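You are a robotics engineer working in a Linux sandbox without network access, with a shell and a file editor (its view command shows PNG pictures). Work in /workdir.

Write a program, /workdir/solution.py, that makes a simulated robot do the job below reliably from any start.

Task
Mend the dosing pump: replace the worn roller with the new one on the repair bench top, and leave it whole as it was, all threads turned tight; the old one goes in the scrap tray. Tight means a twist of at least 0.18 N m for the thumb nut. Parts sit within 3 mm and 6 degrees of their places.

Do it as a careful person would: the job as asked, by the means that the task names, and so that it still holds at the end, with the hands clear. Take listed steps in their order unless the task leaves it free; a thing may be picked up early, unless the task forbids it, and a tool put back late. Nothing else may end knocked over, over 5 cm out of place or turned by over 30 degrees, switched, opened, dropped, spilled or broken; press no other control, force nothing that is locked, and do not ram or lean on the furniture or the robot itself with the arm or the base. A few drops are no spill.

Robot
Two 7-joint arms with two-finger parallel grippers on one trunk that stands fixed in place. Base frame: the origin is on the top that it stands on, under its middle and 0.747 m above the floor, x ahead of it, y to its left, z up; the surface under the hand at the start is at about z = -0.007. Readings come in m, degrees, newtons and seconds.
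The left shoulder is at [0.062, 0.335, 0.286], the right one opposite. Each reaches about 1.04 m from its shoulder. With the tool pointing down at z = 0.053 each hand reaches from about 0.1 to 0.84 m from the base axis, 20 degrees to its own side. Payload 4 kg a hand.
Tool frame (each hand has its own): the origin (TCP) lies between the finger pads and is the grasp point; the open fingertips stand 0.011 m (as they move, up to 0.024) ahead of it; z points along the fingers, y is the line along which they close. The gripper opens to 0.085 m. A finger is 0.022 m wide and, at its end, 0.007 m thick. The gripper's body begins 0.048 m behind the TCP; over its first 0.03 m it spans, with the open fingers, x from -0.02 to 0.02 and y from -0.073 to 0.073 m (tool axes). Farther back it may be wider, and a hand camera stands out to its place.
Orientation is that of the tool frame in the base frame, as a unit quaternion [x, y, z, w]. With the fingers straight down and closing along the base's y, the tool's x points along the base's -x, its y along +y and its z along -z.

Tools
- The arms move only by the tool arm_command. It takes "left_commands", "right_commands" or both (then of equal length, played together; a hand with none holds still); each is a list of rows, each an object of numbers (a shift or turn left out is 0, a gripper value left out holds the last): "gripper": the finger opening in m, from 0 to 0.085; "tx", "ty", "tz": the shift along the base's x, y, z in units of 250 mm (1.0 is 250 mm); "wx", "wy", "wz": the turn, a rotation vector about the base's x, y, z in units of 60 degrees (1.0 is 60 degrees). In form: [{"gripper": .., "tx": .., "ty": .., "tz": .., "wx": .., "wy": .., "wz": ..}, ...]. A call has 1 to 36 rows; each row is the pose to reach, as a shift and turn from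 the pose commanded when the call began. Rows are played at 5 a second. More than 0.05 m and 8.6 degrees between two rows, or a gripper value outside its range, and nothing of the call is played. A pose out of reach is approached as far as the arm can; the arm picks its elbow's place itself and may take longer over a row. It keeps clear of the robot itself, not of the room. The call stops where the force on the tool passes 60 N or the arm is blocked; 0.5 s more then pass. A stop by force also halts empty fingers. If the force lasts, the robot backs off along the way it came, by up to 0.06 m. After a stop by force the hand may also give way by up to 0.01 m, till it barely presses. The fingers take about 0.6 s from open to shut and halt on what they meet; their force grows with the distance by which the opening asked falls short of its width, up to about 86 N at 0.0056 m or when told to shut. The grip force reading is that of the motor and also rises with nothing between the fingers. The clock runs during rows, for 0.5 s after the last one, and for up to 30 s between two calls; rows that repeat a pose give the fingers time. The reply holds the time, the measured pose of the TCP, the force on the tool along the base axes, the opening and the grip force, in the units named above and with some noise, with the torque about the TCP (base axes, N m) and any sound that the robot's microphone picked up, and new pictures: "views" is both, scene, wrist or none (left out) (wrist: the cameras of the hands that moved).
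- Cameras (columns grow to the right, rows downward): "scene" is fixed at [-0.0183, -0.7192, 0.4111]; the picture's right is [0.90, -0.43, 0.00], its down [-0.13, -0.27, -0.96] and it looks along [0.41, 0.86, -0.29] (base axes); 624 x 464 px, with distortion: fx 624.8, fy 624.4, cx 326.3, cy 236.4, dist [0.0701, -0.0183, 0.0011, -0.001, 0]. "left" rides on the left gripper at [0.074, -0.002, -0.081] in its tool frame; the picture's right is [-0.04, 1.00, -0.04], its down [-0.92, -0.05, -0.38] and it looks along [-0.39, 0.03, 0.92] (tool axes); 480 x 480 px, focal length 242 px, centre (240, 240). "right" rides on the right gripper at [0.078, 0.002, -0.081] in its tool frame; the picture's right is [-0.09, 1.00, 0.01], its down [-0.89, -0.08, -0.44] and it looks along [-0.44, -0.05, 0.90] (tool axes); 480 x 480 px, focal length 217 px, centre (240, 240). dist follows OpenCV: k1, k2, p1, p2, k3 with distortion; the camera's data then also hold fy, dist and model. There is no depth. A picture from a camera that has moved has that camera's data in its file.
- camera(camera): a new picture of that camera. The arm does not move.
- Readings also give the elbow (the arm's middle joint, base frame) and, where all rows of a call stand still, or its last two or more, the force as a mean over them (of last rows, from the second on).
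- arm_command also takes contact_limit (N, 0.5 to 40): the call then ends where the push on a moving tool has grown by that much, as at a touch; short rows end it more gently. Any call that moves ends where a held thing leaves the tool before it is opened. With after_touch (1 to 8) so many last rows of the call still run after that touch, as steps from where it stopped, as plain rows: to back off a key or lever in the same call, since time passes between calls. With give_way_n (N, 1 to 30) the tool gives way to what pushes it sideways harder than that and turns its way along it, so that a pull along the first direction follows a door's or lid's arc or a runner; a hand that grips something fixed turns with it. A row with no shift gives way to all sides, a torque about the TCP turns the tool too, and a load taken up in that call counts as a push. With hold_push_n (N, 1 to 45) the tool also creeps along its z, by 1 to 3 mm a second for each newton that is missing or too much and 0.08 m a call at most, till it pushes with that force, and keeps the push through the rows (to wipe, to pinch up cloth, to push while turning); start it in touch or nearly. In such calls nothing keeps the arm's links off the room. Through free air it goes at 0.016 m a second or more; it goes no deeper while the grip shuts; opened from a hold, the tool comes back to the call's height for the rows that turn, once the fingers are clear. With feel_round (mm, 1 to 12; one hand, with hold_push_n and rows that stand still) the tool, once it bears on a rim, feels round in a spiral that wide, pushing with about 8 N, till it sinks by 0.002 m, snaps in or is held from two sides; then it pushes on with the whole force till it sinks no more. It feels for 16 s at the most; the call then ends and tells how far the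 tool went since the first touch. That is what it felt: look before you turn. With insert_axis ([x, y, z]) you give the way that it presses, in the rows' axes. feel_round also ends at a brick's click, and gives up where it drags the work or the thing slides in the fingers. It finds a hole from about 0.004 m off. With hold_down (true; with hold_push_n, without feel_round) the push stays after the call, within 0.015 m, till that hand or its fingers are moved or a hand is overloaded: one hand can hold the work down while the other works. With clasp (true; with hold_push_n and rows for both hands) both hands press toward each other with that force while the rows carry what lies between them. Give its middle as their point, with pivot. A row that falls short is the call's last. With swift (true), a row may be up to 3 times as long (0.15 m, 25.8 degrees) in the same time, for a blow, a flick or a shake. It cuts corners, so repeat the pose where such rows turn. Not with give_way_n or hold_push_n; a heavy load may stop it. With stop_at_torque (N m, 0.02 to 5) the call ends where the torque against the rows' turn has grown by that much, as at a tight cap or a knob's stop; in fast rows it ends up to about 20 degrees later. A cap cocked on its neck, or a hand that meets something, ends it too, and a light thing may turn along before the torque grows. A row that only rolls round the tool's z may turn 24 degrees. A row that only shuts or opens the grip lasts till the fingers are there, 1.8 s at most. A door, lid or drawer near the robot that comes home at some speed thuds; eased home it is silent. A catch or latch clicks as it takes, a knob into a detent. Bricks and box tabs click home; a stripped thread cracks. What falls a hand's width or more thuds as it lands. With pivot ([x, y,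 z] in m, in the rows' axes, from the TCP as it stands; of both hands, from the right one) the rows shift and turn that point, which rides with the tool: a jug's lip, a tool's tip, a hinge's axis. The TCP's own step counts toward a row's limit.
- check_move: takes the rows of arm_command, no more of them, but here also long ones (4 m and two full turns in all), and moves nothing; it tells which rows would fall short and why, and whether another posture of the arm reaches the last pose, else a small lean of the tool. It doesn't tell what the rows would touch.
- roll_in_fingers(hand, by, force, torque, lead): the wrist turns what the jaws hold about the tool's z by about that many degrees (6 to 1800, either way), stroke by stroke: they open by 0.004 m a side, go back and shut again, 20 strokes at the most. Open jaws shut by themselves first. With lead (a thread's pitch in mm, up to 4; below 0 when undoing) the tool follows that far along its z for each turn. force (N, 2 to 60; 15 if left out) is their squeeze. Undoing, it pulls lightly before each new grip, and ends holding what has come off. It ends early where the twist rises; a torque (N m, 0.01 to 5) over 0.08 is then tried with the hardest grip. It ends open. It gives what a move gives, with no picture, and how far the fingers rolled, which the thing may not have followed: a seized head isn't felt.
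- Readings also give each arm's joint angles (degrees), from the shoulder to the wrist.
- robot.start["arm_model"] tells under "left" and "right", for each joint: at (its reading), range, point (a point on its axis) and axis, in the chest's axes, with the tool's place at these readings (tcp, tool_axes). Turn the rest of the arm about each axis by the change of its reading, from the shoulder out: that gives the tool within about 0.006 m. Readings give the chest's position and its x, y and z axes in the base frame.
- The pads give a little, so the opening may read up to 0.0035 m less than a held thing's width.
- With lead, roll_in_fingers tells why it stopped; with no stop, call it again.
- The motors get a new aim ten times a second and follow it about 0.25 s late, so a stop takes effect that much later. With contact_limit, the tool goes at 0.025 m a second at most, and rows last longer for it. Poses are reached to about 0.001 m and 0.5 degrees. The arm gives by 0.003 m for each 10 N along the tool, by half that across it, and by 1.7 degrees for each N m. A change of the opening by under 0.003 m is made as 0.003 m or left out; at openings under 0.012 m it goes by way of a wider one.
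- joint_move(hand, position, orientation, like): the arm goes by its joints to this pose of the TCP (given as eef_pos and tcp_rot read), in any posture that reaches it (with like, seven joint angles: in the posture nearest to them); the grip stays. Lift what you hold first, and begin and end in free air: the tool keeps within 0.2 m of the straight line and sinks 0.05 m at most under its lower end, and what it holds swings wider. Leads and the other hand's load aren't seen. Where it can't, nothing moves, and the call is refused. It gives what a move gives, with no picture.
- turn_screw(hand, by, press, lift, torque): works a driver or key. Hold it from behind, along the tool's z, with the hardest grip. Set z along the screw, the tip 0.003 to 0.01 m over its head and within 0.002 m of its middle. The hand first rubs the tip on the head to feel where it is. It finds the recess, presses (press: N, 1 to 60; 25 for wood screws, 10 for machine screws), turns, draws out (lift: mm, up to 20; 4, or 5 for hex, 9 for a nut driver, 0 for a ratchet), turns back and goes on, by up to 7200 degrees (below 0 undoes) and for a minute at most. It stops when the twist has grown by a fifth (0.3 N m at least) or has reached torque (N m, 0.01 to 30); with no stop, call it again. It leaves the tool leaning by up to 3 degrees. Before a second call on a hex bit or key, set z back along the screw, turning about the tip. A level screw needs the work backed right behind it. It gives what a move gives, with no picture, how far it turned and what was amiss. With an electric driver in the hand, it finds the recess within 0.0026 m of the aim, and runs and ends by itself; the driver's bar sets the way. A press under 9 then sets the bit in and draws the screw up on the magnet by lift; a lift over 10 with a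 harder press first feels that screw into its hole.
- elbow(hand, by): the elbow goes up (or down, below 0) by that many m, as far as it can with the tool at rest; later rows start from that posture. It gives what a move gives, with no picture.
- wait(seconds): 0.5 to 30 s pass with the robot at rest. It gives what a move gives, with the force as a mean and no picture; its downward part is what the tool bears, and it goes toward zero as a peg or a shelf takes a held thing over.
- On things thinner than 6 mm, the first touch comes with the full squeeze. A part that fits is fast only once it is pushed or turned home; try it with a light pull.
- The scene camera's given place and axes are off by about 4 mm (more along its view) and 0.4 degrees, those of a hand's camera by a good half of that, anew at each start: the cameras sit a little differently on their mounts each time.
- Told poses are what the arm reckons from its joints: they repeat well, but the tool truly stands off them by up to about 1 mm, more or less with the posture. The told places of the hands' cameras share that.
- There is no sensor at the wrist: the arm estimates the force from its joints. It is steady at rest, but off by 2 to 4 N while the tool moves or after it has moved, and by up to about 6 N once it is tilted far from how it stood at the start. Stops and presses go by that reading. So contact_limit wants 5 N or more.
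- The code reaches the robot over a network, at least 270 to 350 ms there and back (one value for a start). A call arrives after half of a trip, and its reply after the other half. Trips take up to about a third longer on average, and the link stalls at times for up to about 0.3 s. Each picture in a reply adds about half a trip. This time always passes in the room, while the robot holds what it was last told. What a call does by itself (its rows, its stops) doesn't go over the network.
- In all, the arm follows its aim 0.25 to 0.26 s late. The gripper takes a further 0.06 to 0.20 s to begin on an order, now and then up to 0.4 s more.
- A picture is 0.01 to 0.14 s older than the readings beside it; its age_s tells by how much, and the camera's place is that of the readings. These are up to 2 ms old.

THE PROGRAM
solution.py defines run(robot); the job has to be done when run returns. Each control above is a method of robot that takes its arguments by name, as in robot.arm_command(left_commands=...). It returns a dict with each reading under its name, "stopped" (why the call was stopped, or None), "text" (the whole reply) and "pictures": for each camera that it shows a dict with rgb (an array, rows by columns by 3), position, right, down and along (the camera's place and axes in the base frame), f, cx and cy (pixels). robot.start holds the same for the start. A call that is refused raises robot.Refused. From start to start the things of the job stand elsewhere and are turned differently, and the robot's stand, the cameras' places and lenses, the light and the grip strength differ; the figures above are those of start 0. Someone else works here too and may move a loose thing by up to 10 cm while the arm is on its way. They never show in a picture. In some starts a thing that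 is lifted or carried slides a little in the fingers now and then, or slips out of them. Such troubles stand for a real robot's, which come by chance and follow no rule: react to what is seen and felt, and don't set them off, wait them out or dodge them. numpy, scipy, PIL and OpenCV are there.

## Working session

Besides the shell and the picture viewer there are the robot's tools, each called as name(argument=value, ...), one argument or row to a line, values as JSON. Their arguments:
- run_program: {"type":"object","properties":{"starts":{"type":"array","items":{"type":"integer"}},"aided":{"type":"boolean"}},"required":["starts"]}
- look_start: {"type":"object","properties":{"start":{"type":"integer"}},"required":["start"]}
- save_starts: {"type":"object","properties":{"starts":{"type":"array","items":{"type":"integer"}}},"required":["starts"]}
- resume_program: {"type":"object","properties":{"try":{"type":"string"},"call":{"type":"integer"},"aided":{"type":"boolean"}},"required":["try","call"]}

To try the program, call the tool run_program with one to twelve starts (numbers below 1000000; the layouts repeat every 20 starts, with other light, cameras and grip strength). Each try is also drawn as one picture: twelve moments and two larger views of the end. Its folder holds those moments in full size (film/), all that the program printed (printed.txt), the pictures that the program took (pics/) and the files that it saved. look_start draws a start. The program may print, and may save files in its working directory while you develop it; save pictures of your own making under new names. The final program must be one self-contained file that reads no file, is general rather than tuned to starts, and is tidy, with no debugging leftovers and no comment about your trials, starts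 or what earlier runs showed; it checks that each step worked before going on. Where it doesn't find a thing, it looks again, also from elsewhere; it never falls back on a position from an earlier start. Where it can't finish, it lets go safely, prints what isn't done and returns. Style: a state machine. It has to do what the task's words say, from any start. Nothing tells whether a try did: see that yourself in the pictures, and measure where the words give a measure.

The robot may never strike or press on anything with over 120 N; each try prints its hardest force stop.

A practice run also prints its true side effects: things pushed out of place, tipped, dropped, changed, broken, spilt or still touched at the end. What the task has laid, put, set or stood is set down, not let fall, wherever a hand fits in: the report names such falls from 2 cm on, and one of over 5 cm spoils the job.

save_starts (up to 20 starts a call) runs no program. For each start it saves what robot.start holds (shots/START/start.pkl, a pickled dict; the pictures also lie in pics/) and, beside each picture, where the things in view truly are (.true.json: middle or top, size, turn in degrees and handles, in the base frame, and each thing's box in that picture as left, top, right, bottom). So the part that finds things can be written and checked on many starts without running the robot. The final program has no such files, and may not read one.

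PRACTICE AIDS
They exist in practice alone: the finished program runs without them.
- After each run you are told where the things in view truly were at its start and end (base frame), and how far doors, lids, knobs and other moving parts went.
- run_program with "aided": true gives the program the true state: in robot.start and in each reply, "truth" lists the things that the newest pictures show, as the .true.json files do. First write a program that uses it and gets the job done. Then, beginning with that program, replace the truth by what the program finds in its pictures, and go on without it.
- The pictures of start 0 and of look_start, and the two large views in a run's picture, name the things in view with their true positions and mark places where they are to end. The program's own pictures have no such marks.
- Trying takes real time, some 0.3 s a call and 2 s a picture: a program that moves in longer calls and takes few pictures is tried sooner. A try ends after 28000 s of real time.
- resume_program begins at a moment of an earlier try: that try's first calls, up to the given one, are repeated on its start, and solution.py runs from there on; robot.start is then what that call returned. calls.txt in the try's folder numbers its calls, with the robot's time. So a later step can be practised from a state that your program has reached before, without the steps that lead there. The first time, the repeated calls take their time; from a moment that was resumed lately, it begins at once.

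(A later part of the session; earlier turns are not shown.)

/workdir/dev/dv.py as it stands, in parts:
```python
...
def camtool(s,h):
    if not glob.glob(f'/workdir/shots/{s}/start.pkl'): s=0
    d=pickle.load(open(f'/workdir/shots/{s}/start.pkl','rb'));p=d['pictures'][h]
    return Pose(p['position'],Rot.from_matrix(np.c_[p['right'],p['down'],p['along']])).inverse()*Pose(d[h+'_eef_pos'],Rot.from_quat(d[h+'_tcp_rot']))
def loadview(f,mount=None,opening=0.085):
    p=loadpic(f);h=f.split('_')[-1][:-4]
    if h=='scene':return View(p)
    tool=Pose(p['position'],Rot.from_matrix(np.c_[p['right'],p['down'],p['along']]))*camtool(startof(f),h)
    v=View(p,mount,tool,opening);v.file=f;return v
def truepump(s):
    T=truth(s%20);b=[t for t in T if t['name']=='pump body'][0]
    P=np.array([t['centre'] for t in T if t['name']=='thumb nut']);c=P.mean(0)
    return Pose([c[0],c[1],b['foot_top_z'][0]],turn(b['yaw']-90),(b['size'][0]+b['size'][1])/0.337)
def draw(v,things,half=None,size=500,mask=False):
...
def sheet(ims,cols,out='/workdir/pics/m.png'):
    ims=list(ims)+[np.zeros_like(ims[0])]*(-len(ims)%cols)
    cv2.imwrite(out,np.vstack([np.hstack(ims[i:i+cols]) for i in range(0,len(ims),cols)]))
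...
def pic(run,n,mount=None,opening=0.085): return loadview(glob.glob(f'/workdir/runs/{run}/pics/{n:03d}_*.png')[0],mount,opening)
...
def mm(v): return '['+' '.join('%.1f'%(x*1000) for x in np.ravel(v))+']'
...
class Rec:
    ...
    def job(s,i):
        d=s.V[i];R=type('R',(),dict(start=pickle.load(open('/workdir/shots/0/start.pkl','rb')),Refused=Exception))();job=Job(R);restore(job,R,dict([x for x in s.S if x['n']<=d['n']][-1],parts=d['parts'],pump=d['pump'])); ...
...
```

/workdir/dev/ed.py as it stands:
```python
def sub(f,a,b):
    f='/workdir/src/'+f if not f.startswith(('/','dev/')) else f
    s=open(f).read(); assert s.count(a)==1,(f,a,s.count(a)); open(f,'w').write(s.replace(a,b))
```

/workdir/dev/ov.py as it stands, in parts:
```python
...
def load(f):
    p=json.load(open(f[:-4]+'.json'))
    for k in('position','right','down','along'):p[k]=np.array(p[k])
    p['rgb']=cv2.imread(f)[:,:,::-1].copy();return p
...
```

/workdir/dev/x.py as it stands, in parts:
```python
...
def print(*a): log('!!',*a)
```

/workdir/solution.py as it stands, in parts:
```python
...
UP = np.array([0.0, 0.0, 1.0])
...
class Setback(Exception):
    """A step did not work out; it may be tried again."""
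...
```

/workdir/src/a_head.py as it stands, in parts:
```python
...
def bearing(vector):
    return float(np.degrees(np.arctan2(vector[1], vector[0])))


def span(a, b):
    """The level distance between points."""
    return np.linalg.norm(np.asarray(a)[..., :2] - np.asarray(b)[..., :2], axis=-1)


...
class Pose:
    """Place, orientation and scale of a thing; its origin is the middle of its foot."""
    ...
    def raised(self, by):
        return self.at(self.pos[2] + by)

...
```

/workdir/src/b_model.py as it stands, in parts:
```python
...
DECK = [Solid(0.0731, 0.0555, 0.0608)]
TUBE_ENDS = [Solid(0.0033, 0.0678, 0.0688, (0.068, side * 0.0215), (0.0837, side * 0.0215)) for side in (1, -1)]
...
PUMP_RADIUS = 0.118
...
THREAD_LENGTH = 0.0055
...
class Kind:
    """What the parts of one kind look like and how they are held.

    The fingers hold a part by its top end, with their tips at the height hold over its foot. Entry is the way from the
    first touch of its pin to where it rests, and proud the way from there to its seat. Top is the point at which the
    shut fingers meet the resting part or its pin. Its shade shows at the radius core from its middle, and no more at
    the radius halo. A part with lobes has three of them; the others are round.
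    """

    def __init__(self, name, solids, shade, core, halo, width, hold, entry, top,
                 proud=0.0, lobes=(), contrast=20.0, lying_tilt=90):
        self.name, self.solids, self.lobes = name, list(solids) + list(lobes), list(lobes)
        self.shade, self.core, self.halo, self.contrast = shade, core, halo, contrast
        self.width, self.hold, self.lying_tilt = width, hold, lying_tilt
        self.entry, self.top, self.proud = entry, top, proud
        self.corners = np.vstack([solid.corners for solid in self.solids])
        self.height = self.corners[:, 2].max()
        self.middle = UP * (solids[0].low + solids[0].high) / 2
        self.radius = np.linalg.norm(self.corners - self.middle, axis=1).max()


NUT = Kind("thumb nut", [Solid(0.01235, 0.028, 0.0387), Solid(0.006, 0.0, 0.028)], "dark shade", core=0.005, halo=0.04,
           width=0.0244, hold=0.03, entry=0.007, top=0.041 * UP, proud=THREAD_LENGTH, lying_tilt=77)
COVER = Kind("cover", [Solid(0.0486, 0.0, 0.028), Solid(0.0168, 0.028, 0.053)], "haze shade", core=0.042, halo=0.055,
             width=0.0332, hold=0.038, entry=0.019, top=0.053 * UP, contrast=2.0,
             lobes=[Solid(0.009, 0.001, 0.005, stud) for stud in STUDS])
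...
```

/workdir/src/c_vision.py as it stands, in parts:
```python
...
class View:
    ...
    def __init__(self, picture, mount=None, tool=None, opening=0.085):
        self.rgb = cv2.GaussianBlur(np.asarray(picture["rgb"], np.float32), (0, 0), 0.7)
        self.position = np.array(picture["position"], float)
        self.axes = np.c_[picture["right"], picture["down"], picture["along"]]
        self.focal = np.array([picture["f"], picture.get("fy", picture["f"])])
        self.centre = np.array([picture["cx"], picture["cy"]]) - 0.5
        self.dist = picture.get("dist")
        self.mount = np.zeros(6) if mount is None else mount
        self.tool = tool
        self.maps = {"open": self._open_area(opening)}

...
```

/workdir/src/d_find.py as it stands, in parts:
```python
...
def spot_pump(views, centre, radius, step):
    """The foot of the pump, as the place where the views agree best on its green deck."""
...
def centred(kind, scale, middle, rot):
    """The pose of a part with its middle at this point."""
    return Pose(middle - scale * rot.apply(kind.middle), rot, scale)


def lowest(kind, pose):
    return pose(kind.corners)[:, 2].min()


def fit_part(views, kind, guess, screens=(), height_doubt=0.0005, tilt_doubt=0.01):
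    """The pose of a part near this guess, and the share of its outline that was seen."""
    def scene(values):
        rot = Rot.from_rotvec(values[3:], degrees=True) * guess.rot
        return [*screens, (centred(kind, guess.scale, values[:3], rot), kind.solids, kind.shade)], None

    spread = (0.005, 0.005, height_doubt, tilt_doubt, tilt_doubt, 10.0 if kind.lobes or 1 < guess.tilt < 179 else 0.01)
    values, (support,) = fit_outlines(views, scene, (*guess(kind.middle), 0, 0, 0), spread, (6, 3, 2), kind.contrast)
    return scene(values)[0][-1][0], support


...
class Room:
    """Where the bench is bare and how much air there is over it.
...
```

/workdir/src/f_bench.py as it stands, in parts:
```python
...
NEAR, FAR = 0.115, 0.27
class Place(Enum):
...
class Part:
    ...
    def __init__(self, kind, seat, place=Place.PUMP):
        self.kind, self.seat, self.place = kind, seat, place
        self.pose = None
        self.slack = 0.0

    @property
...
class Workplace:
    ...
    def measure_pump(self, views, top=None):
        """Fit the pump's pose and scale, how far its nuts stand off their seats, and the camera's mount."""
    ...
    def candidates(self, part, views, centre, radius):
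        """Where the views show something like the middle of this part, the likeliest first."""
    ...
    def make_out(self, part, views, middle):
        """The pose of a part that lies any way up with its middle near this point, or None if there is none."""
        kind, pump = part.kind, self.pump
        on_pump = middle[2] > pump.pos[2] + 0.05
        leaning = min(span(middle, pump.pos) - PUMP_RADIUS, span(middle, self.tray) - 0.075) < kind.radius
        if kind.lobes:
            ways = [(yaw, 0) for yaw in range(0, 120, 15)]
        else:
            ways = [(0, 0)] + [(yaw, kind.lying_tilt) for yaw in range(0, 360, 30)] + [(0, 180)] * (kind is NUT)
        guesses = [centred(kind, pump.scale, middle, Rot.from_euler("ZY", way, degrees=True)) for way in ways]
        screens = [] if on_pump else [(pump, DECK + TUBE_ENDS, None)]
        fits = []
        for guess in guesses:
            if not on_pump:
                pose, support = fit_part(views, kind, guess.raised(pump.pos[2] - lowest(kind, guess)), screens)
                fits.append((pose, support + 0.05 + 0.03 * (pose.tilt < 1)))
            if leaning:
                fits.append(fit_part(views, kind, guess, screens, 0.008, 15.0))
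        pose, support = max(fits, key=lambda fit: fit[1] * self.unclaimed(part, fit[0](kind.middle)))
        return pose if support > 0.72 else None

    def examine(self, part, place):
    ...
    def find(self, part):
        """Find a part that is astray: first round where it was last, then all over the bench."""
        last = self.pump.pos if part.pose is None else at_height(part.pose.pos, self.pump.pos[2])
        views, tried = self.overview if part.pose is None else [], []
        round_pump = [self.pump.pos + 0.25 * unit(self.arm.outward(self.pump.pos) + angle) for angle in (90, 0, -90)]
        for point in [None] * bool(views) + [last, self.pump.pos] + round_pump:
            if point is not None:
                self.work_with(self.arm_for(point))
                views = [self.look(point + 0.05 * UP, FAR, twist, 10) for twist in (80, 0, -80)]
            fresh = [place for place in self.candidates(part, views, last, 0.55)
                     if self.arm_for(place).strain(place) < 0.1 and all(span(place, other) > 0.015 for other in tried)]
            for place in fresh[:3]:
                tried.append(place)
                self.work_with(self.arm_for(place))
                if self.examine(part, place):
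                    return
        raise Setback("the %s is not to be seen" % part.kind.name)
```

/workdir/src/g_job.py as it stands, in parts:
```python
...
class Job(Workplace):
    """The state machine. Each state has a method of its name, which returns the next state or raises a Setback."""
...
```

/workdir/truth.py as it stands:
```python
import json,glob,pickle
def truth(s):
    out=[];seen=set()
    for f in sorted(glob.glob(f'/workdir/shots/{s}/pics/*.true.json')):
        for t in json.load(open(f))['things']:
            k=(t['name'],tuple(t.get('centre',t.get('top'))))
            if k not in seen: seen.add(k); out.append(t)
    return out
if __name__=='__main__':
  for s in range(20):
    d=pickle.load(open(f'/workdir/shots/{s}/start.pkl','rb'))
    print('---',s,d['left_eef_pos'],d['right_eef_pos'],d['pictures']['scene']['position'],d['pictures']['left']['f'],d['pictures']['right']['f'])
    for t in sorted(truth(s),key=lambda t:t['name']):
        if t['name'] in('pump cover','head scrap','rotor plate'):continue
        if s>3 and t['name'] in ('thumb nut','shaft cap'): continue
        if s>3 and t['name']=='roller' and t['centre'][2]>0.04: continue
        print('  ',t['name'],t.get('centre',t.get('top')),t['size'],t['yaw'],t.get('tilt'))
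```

View /workdir/pics/m2.png

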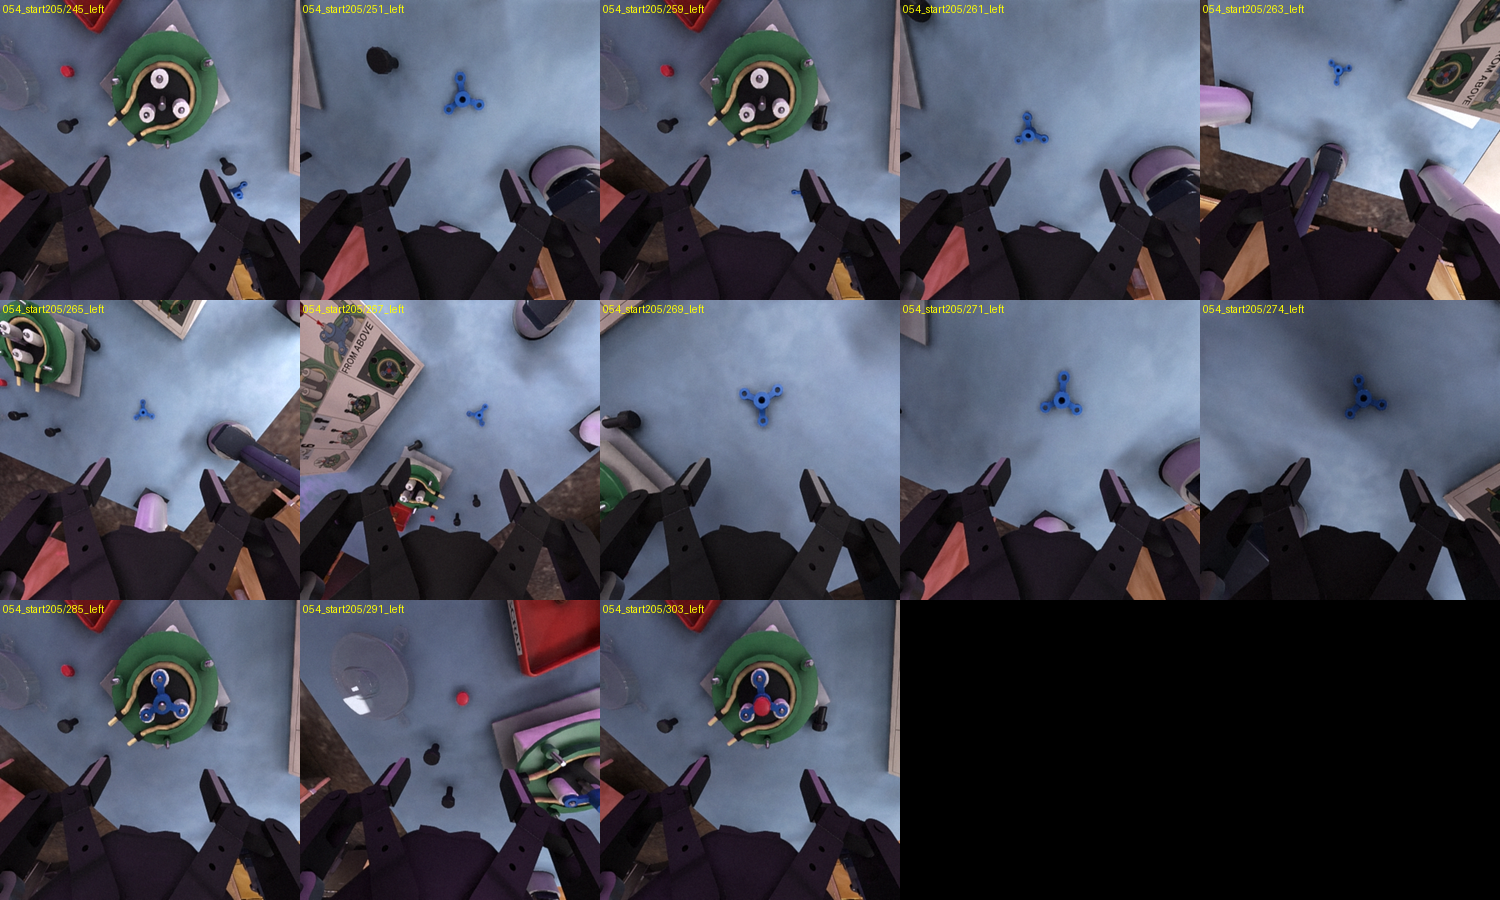

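View /workdir/pics/m3.png

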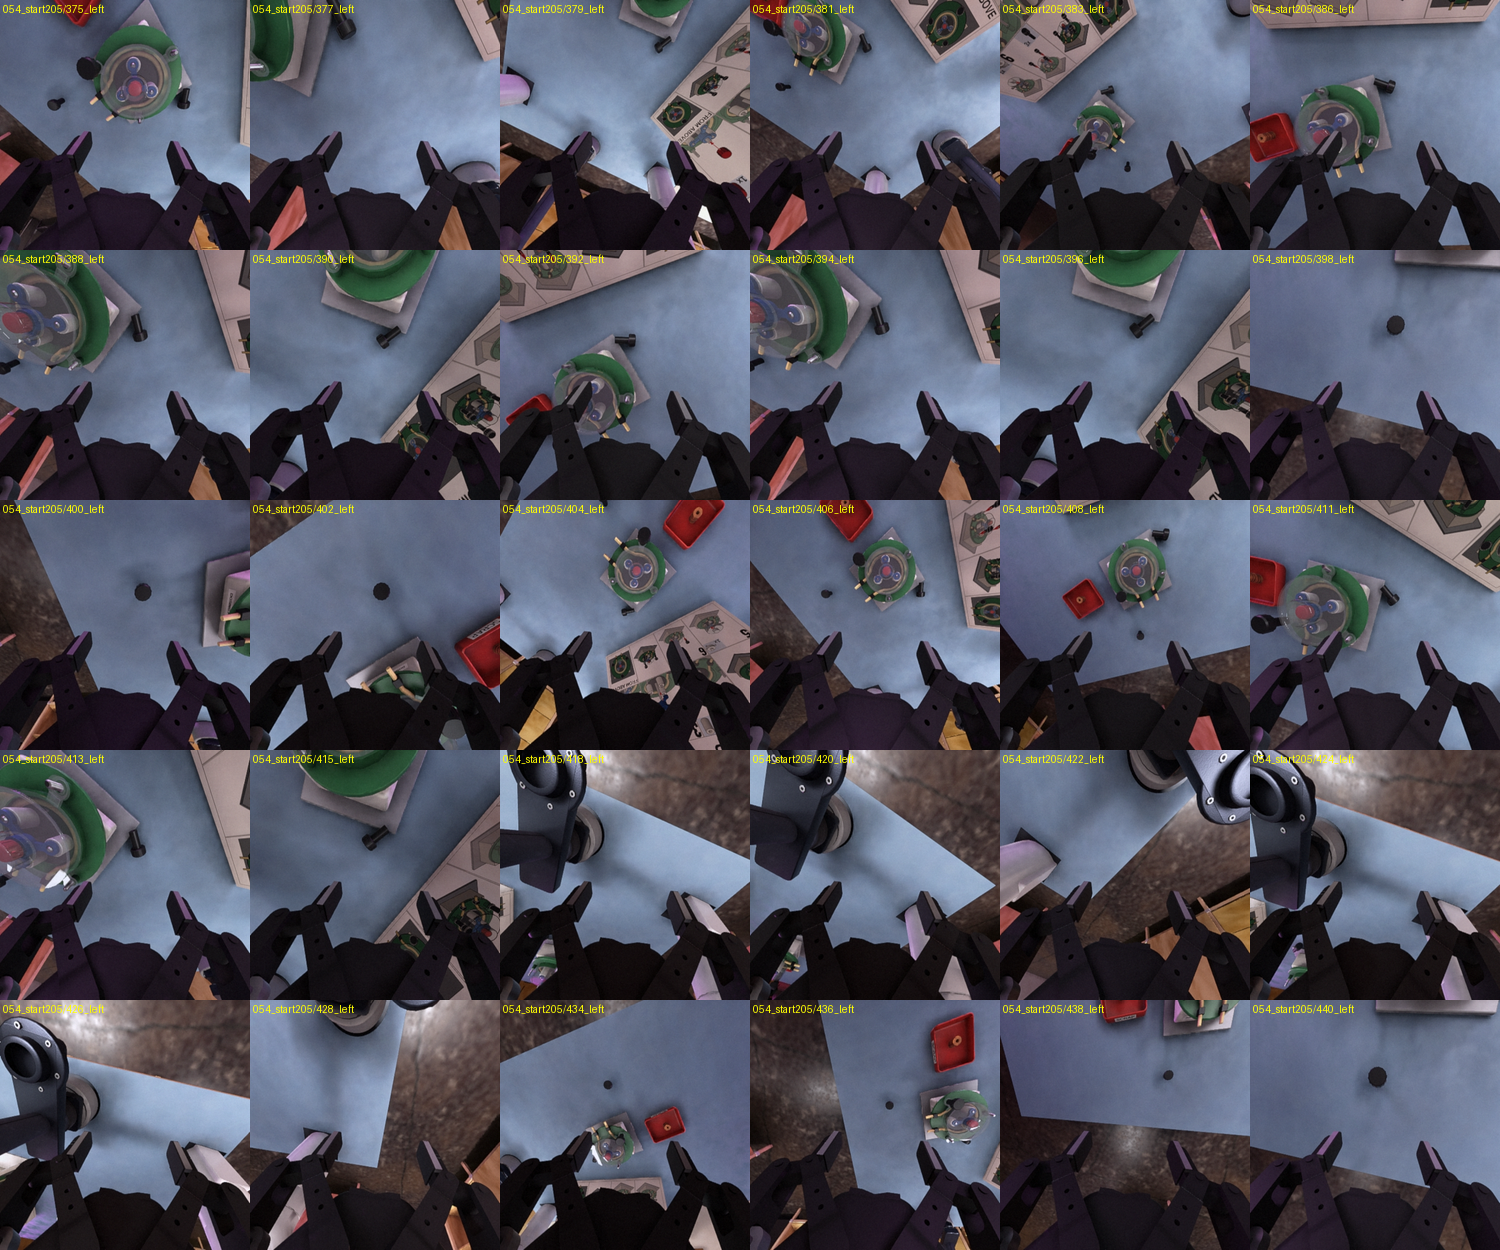

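```bash
cd /workdir && cat > /tmp/r205.py <<'EOF'
exec(open('/workdir/dev/dv.py').read())
run='054_start205'
R=type('R',(),dict(start=pickle.load(open('/workdir/shots/0/start.pkl','rb')),Refused=Exception))();job=Job(R)
job.lead=job.arm=job.arms[0];job.helper=job.arms[1];m=job.arm.mount
fs=sorted(glob.glob(f'/workdir/runs/{run}/pics/0[0-4]?_left.png'))[1:];ns=[int(f.split('/')[-1][:3]) for f in fs]
job.pump=truepump(205)
V=[pic(run,n,m) for n in ns[:11]]
job.spot_pump(V[1:5],0.1)
job.measure_pump(V[1:5]);job.measure_pump(V[1:5]+V[6:10]);job.measure_pump(V[1:5]+V[6:10])
job.tray=np.array([.733,.086,0]);job.room=Room(V[:5],job.pump.pos,job.tray)
job.new.seat=job.worn.seat;job.new.place=Place.PUMP;job.worn.place=Place.TRAY
nut=job.nuts[1];nut.place=Place.ASTRAY;job.nuts[0].place=Place.ASTRAY
if __name__=='__main__':
  print(ns,mm(job.pump.pos),job.pump.scale,mm(m))
  P=np.array([0.445,-0.035,0.011]);ims=[]
  for tri in ((386,388,390),(392,394,396),(411,413,415)):
    vs=[pic(run,n,m) for n in tri]
    C=job.candidates(nut,vs,P,0.05)[:3];print([mm(c) for c in C],[job.make_out(nut,vs,c) is not None for c in C])
    screens=[(job.pump,DECK+TUBE_ENDS,None)];F=[]
    for c in C:
      for yaw in range(0,360,30):
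        g=centred(NUT,job.pump.scale,c,Rot.from_euler('ZY',(yaw,77),degrees=True))
        F.append((*fit_part(vs,NUT,g.raised(job.pump.pos[2]-lowest(NUT,g)),screens),'flat'))
        F.append((*fit_part(vs,NUT,g,screens,0.008,15.0),'lean'))
    for k in ('flat','lean'):
        p,s,_=max([f for f in F if f[2]==k],key=lambda f:f[1]);print('  ',k,'%.2f'%s,mm(p(NUT.middle)),'tilt %.0f ax %.0f'%(p.tilt,bearing(p.axis)))
    ims+=[draw(v,screens+[(p,NUT.solids,1)],half=45,size=330) for v in vs]
  sheet(ims,3,'/workdir/pics/m2.png')
EOF
python3 /tmp/r205.py
```

```text
[8, 14, 17, 19, 22, 25, 28, 30, 33, 35, 43, 46, 48] [537.2 56.0 -2.0] 1.0734870890691237 [0.1 0.4 -0.4 2.8 1.5 0.7]
['[439.0 -17.0 8.0]', '[459.0 -25.0 8.0]', '[455.0 -5.0 8.0]'] [False, False, False]
   flat 0.61 [434.7 -22.2 12.8] tilt 77 ax 158
   lean 0.69 [433.9 -22.0 17.0] tilt 83 ax 158
['[435.0 -17.0 20.0]', '[455.0 -21.0 8.0]', '[451.0 -1.0 8.0]'] [False, False, False]
   flat 0.61 [434.7 -22.4 12.8] tilt 77 ax 159
   lean 0.68 [434.0 -22.6 17.2] tilt 83 ax 159
['[435.0 -17.0 20.0]', '[455.0 -21.0 8.0]', '[443.0 -37.0 32.0]'] [False, False, False]
   flat 0.58 [433.4 -22.1 12.7] tilt 77 ax 159
   lean 0.63 [433.3 -22.7 18.1] tilt 79 ax 159
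```

View /workdir/pics/m2.png

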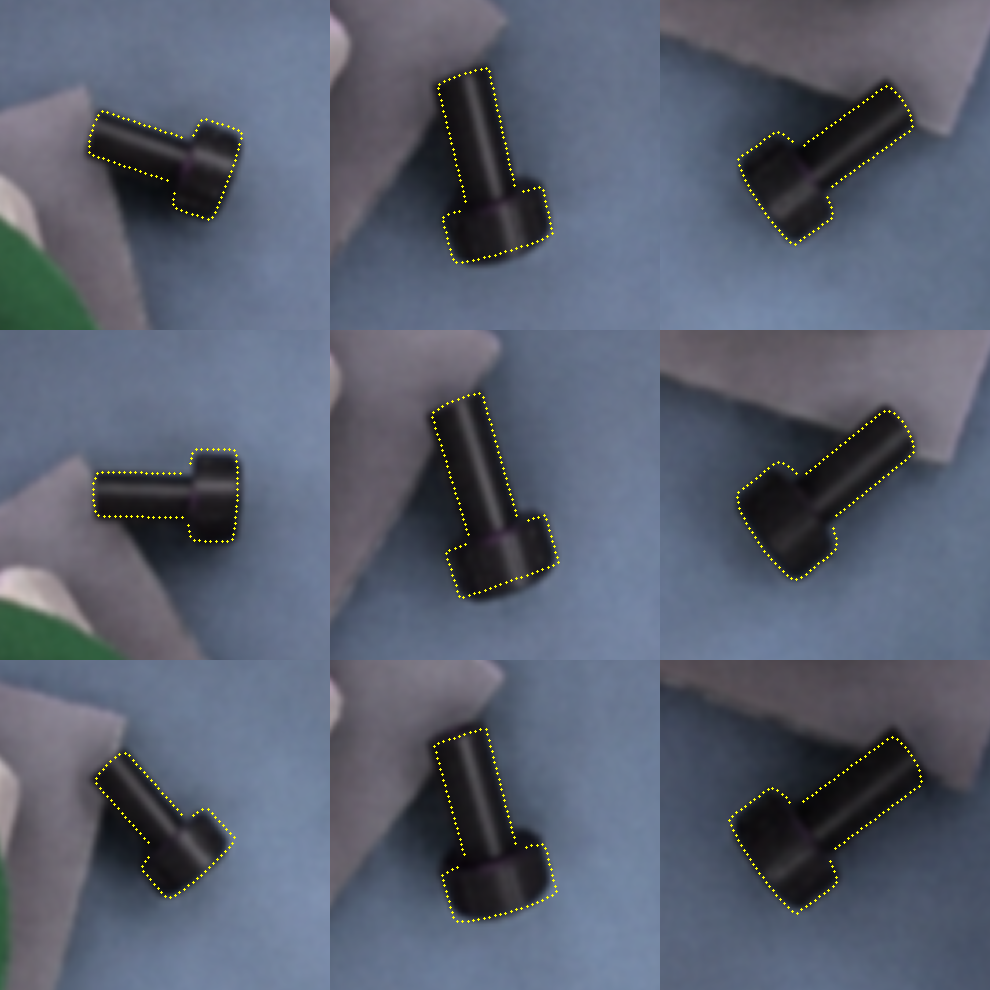

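```bash
cd /workdir && cat > /tmp/r205b.py <<'EOF'
__name__='x'
exec(open('/tmp/r205.py').read())
from multiprocessing import get_context
import os
fs=sorted([f for f in glob.glob(f'/workdir/runs/{run}/pics/*_left.png') if int(f.split('/')[-1].split('_')[0])>380],key=lambda f:int(f.split('/')[-1].split('_')[0]))
ct=camtool(205,'left')
def aim(f):
    p=json.load(open(f[:-4]+'.json'));return (Pose(p['position'],Rot.from_matrix(np.c_[p['right'],p['down'],p['along']]))*ct)((0.045,0,NEAR))
A=[aim(f) for f in fs];T=[];i=0
while i<len(fs)-2:
    if max(np.linalg.norm(A[i]-A[i+k]) for k in (1,2))<0.03 and A[i][2]<0.14: T.append(i);i+=3
    else:i+=1
def best(kind,views,middle):
    pump=job.pump;on=middle[2]>pump.pos[2]+0.05
    leaning=min(span(middle,pump.pos)-PUMP_RADIUS,span(middle,job.tray)-0.075)<kind.radius
    ways=[(0,0)]+[(y,77) for y in range(0,360,30)]+[(0,180)];screens=[] if on else [(pump,DECK+TUBE_ENDS,None)];fits=[]
    for w in ways:
        g=centred(kind,pump.scale,middle,Rot.from_euler('ZY',w,degrees=True))
        if not on:
            p,s=fit_part(views,kind,g.raised(pump.pos[2]-lowest(kind,g)),screens);fits.append((p,s+0.05+0.03*(p.tilt<1)))
        if leaning: fits.append(fit_part(views,kind,g,screens,0.008,15.0))
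    return max(fits,key=lambda f:f[1])
k,n=int(sys.argv[1]),int(sys.argv[2])
for i in T[:48][k::n]:
    vs=[loadview(f,m) for f in fs[i:i+3]];P=np.mean(A[i:i+3],0);NUT.contrast=20.0
    C=job.candidates(nut,vs,P,0.04)[:1];out=[]
    for c in (20.0,12.0):
        NUT.contrast=c
        if C: p,s=best(NUT,vs,C[0]);out.append('%.2f t%.0f'%(s,p.tilt))
    print(np.round(P*1000).astype(int),*out,flush=True)
EOF
nproc; for k in 0 1 2 3; do OMP_NUM_THREADS=1 timeout 500 python3 /tmp/r205b.py $k 4 > /tmp/o$k.txt 2>&1 & done; wait; cat /tmp/o?.txt | sort
```

```text
2
[-30 101  45]
[-46  94  32]
[-66  99  21]
[-67 100  26] 0.26 t77 0.28 t77
[-67 101  26] 0.25 t77 0.27 t77
```

save_starts(
  starts=[205],
)

```text
shots/205: start.pkl, pics/000_scene.true.json, pics/000_right.true.json, pics/000_left.true.json
```

```bash
cd /workdir && sed -i 's/<0.03 and A\[i\]\[2\]<0.14/<0.045 and A[i][2]<0.16/' /tmp/r205b.py; time (for k in 0 1; do OMP_NUM_THREADS=1 timeout 540 python3 /tmp/r205b.py $k 2 > /tmp/p$k.txt 2>&1 & done; wait); cat /tmp/p?.txt | sort
```

```text
[ 258 -185   35] 0.25 t77 0.28 t77
[ 398 -120   32] 0.26 t77 0.26 t77
[ 418 -200   36] 0.35 t77 0.40 t77
[ 422 -196   34] 0.34 t0 0.39 t0
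[ 422 -196   34] 0.34 t0 0.39 t0
[-58 104  33]
[-74 103  20] 0.21 t77 0.27 t77
[-75 108  25] 0.22 t77 0.25 t77
[-78 112  30] 0.23 t77 0.27 t77
[-94 107   9] 0.20 t0 0.21 t0
[-94 111  14] 0.20 t77 0.21 t77
[426 -24  43] 0.46 t3 0.51 t180
[426 -24  43] 0.47 t1 0.51 t171
[426 -25  43] 0.46 t176 0.50 t180
[426 -25  43] 0.69 t84 0.77 t86
[438 -16  16] 0.60 t77 0.79 t89
[438 -40  43] 0.68 t72 0.81 t85
[445 -20  43] 0.70 t84 0.77 t84
[446 -20  43] 0.69 t84 0.75 t84
[446 -20  43] 0.71 t84 0.80 t84
[446 -20  44] 0.68 t83 0.76 t84
[453 -28  25] 0.66 t82 0.75 t83
[462 -24  43] 0.62 t78 0.70 t79
[558 259   8] 1.04 t0 1.04 t0
[558 260   8] 1.05 t0 1.05 t0
[558 260   9] 1.05 t0 1.05 t0
[566 292   8] 1.06 t0 1.06 t0
[566 292   8] 1.07 t0 1.07 t0
[574 247  21] 1.07 t0 1.07 t0
[574 248  21] 1.04 t0 1.05 t0
[578 244  22] 1.07 t0 1.07 t0
[582 272   8] 1.06 t0 1.06 t0
[582 272   8] 1.07 t0 1.07 t0
[582 272  20] 1.07 t0 1.07 t0
[582 276   8] 1.07 t0 1.07 t0
[630 164  40]
[638 175  32]
[642 180  32]
[642 180  32]
[650 192  24]
[654 199  11]
[654 200  11]
[694  60  38] 0.40 t5 0.40 t6
[694  60  38] 0.41 t11 0.41 t10
[694  64  38] 0.39 t8 0.38 t6
[702  32  17] 0.36 t180 0.36 t180
[702  32  17] 0.39 t180 0.39 t180
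[706  44  33] 0.40 t0 0.40 t0
real	0m31.256s
user	0m57.792s
sys	0m0.358s
```

```bash
cd /workdir && cat > /tmp/e4.py <<'EOF'
import sys; sys.path.insert(0,'/workdir/dev')
from ed import sub
sub('b_model.py','''    shut fingers meet the resting part or its pin. Its shade shows at the radius core from its middle, and no more at
    the radius halo. A part with lobes has three of them; the others are round.
''','''    shut fingers meet the resting part or its pin. Its shade falls by contrast from the radius core to the radius halo,
    and by edge across its outline, even in its own shadow. A part with lobes has three of them; the others are round.
''')
sub('b_model.py','''proud=0.0, lobes=(), contrast=20.0, lying_tilt=90):''','''proud=0.0, lobes=(), contrast=20.0, edge=20.0, lying_tilt=90):''')
sub('b_model.py','''        self.shade, self.core, self.halo, self.contrast = shade, core, halo, contrast
''','''        self.shade, self.core, self.halo, self.contrast, self.edge = shade, core, halo, contrast, edge
''')
sub('b_model.py','''proud=THREAD_LENGTH, lying_tilt=77)''','''proud=THREAD_LENGTH, edge=12.0, lying_tilt=77)''')
sub('b_model.py','''top=0.053 * UP, contrast=2.0,''','''top=0.053 * UP, contrast=2.0, edge=2.0,''')
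sub('d_find.py','''spread, (6, 3, 2), kind.contrast)''','''spread, (6, 3, 2), kind.edge)''')
sub('f_bench.py','''        self.pose = None
        self.slack = 0.0
''','''        self.pose = None
        self.slack, self.vain_searches = 0.0, 0
''')
sub('f_bench.py','''        return pose if support > 0.72 else None
''','''        return pose if support > 0.72 - 0.06 * min(part.vain_searches, 2) else None
''')
sub('f_bench.py','''        raise Setback("the %s is not to be seen" % part.kind.name)
''','''        part.vain_searches += 1
        raise Setback("the %s is not to be seen" % part.kind.name)
''')
EOF
python3 /tmp/e4.py && python3 /tmp/r205.py && python3 build.py final && awk 'length>120' solution.py; cp solution.py /tmp/solution_final2.py; md5sum solution.py
```

```text
[8, 14, 17, 19, 22, 25, 28, 30, 33, 35, 43, 46, 48] [537.2 56.0 -2.0] 1.0734870890691237 [0.1 0.4 -0.4 2.8 1.5 0.7]
['[439.0 -17.0 8.0]', '[459.0 -25.0 8.0]', '[455.0 -5.0 8.0]'] [True, False, False]
   flat 0.64 [434.7 -22.1 12.8] tilt 77 ax 158
   lean 0.73 [433.9 -22.0 17.5] tilt 83 ax 158
['[435.0 -17.0 20.0]', '[455.0 -21.0 8.0]', '[451.0 -1.0 8.0]'] [True, False, False]
   flat 0.65 [434.6 -22.4 12.8] tilt 77 ax 159
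   lean 0.74 [433.9 -22.7 18.4] tilt 82 ax 159
['[435.0 -17.0 20.0]', '[455.0 -21.0 8.0]', '[443.0 -37.0 32.0]'] [False, False, False]
   flat 0.61 [433.5 -22.1 12.7] tilt 77 ax 159
   lean 0.69 [433.6 -22.7 19.5] tilt 79 ax 159
1697 lines
121b850a2ad95ac2e2bf9616a01aa33c  solution.py
```

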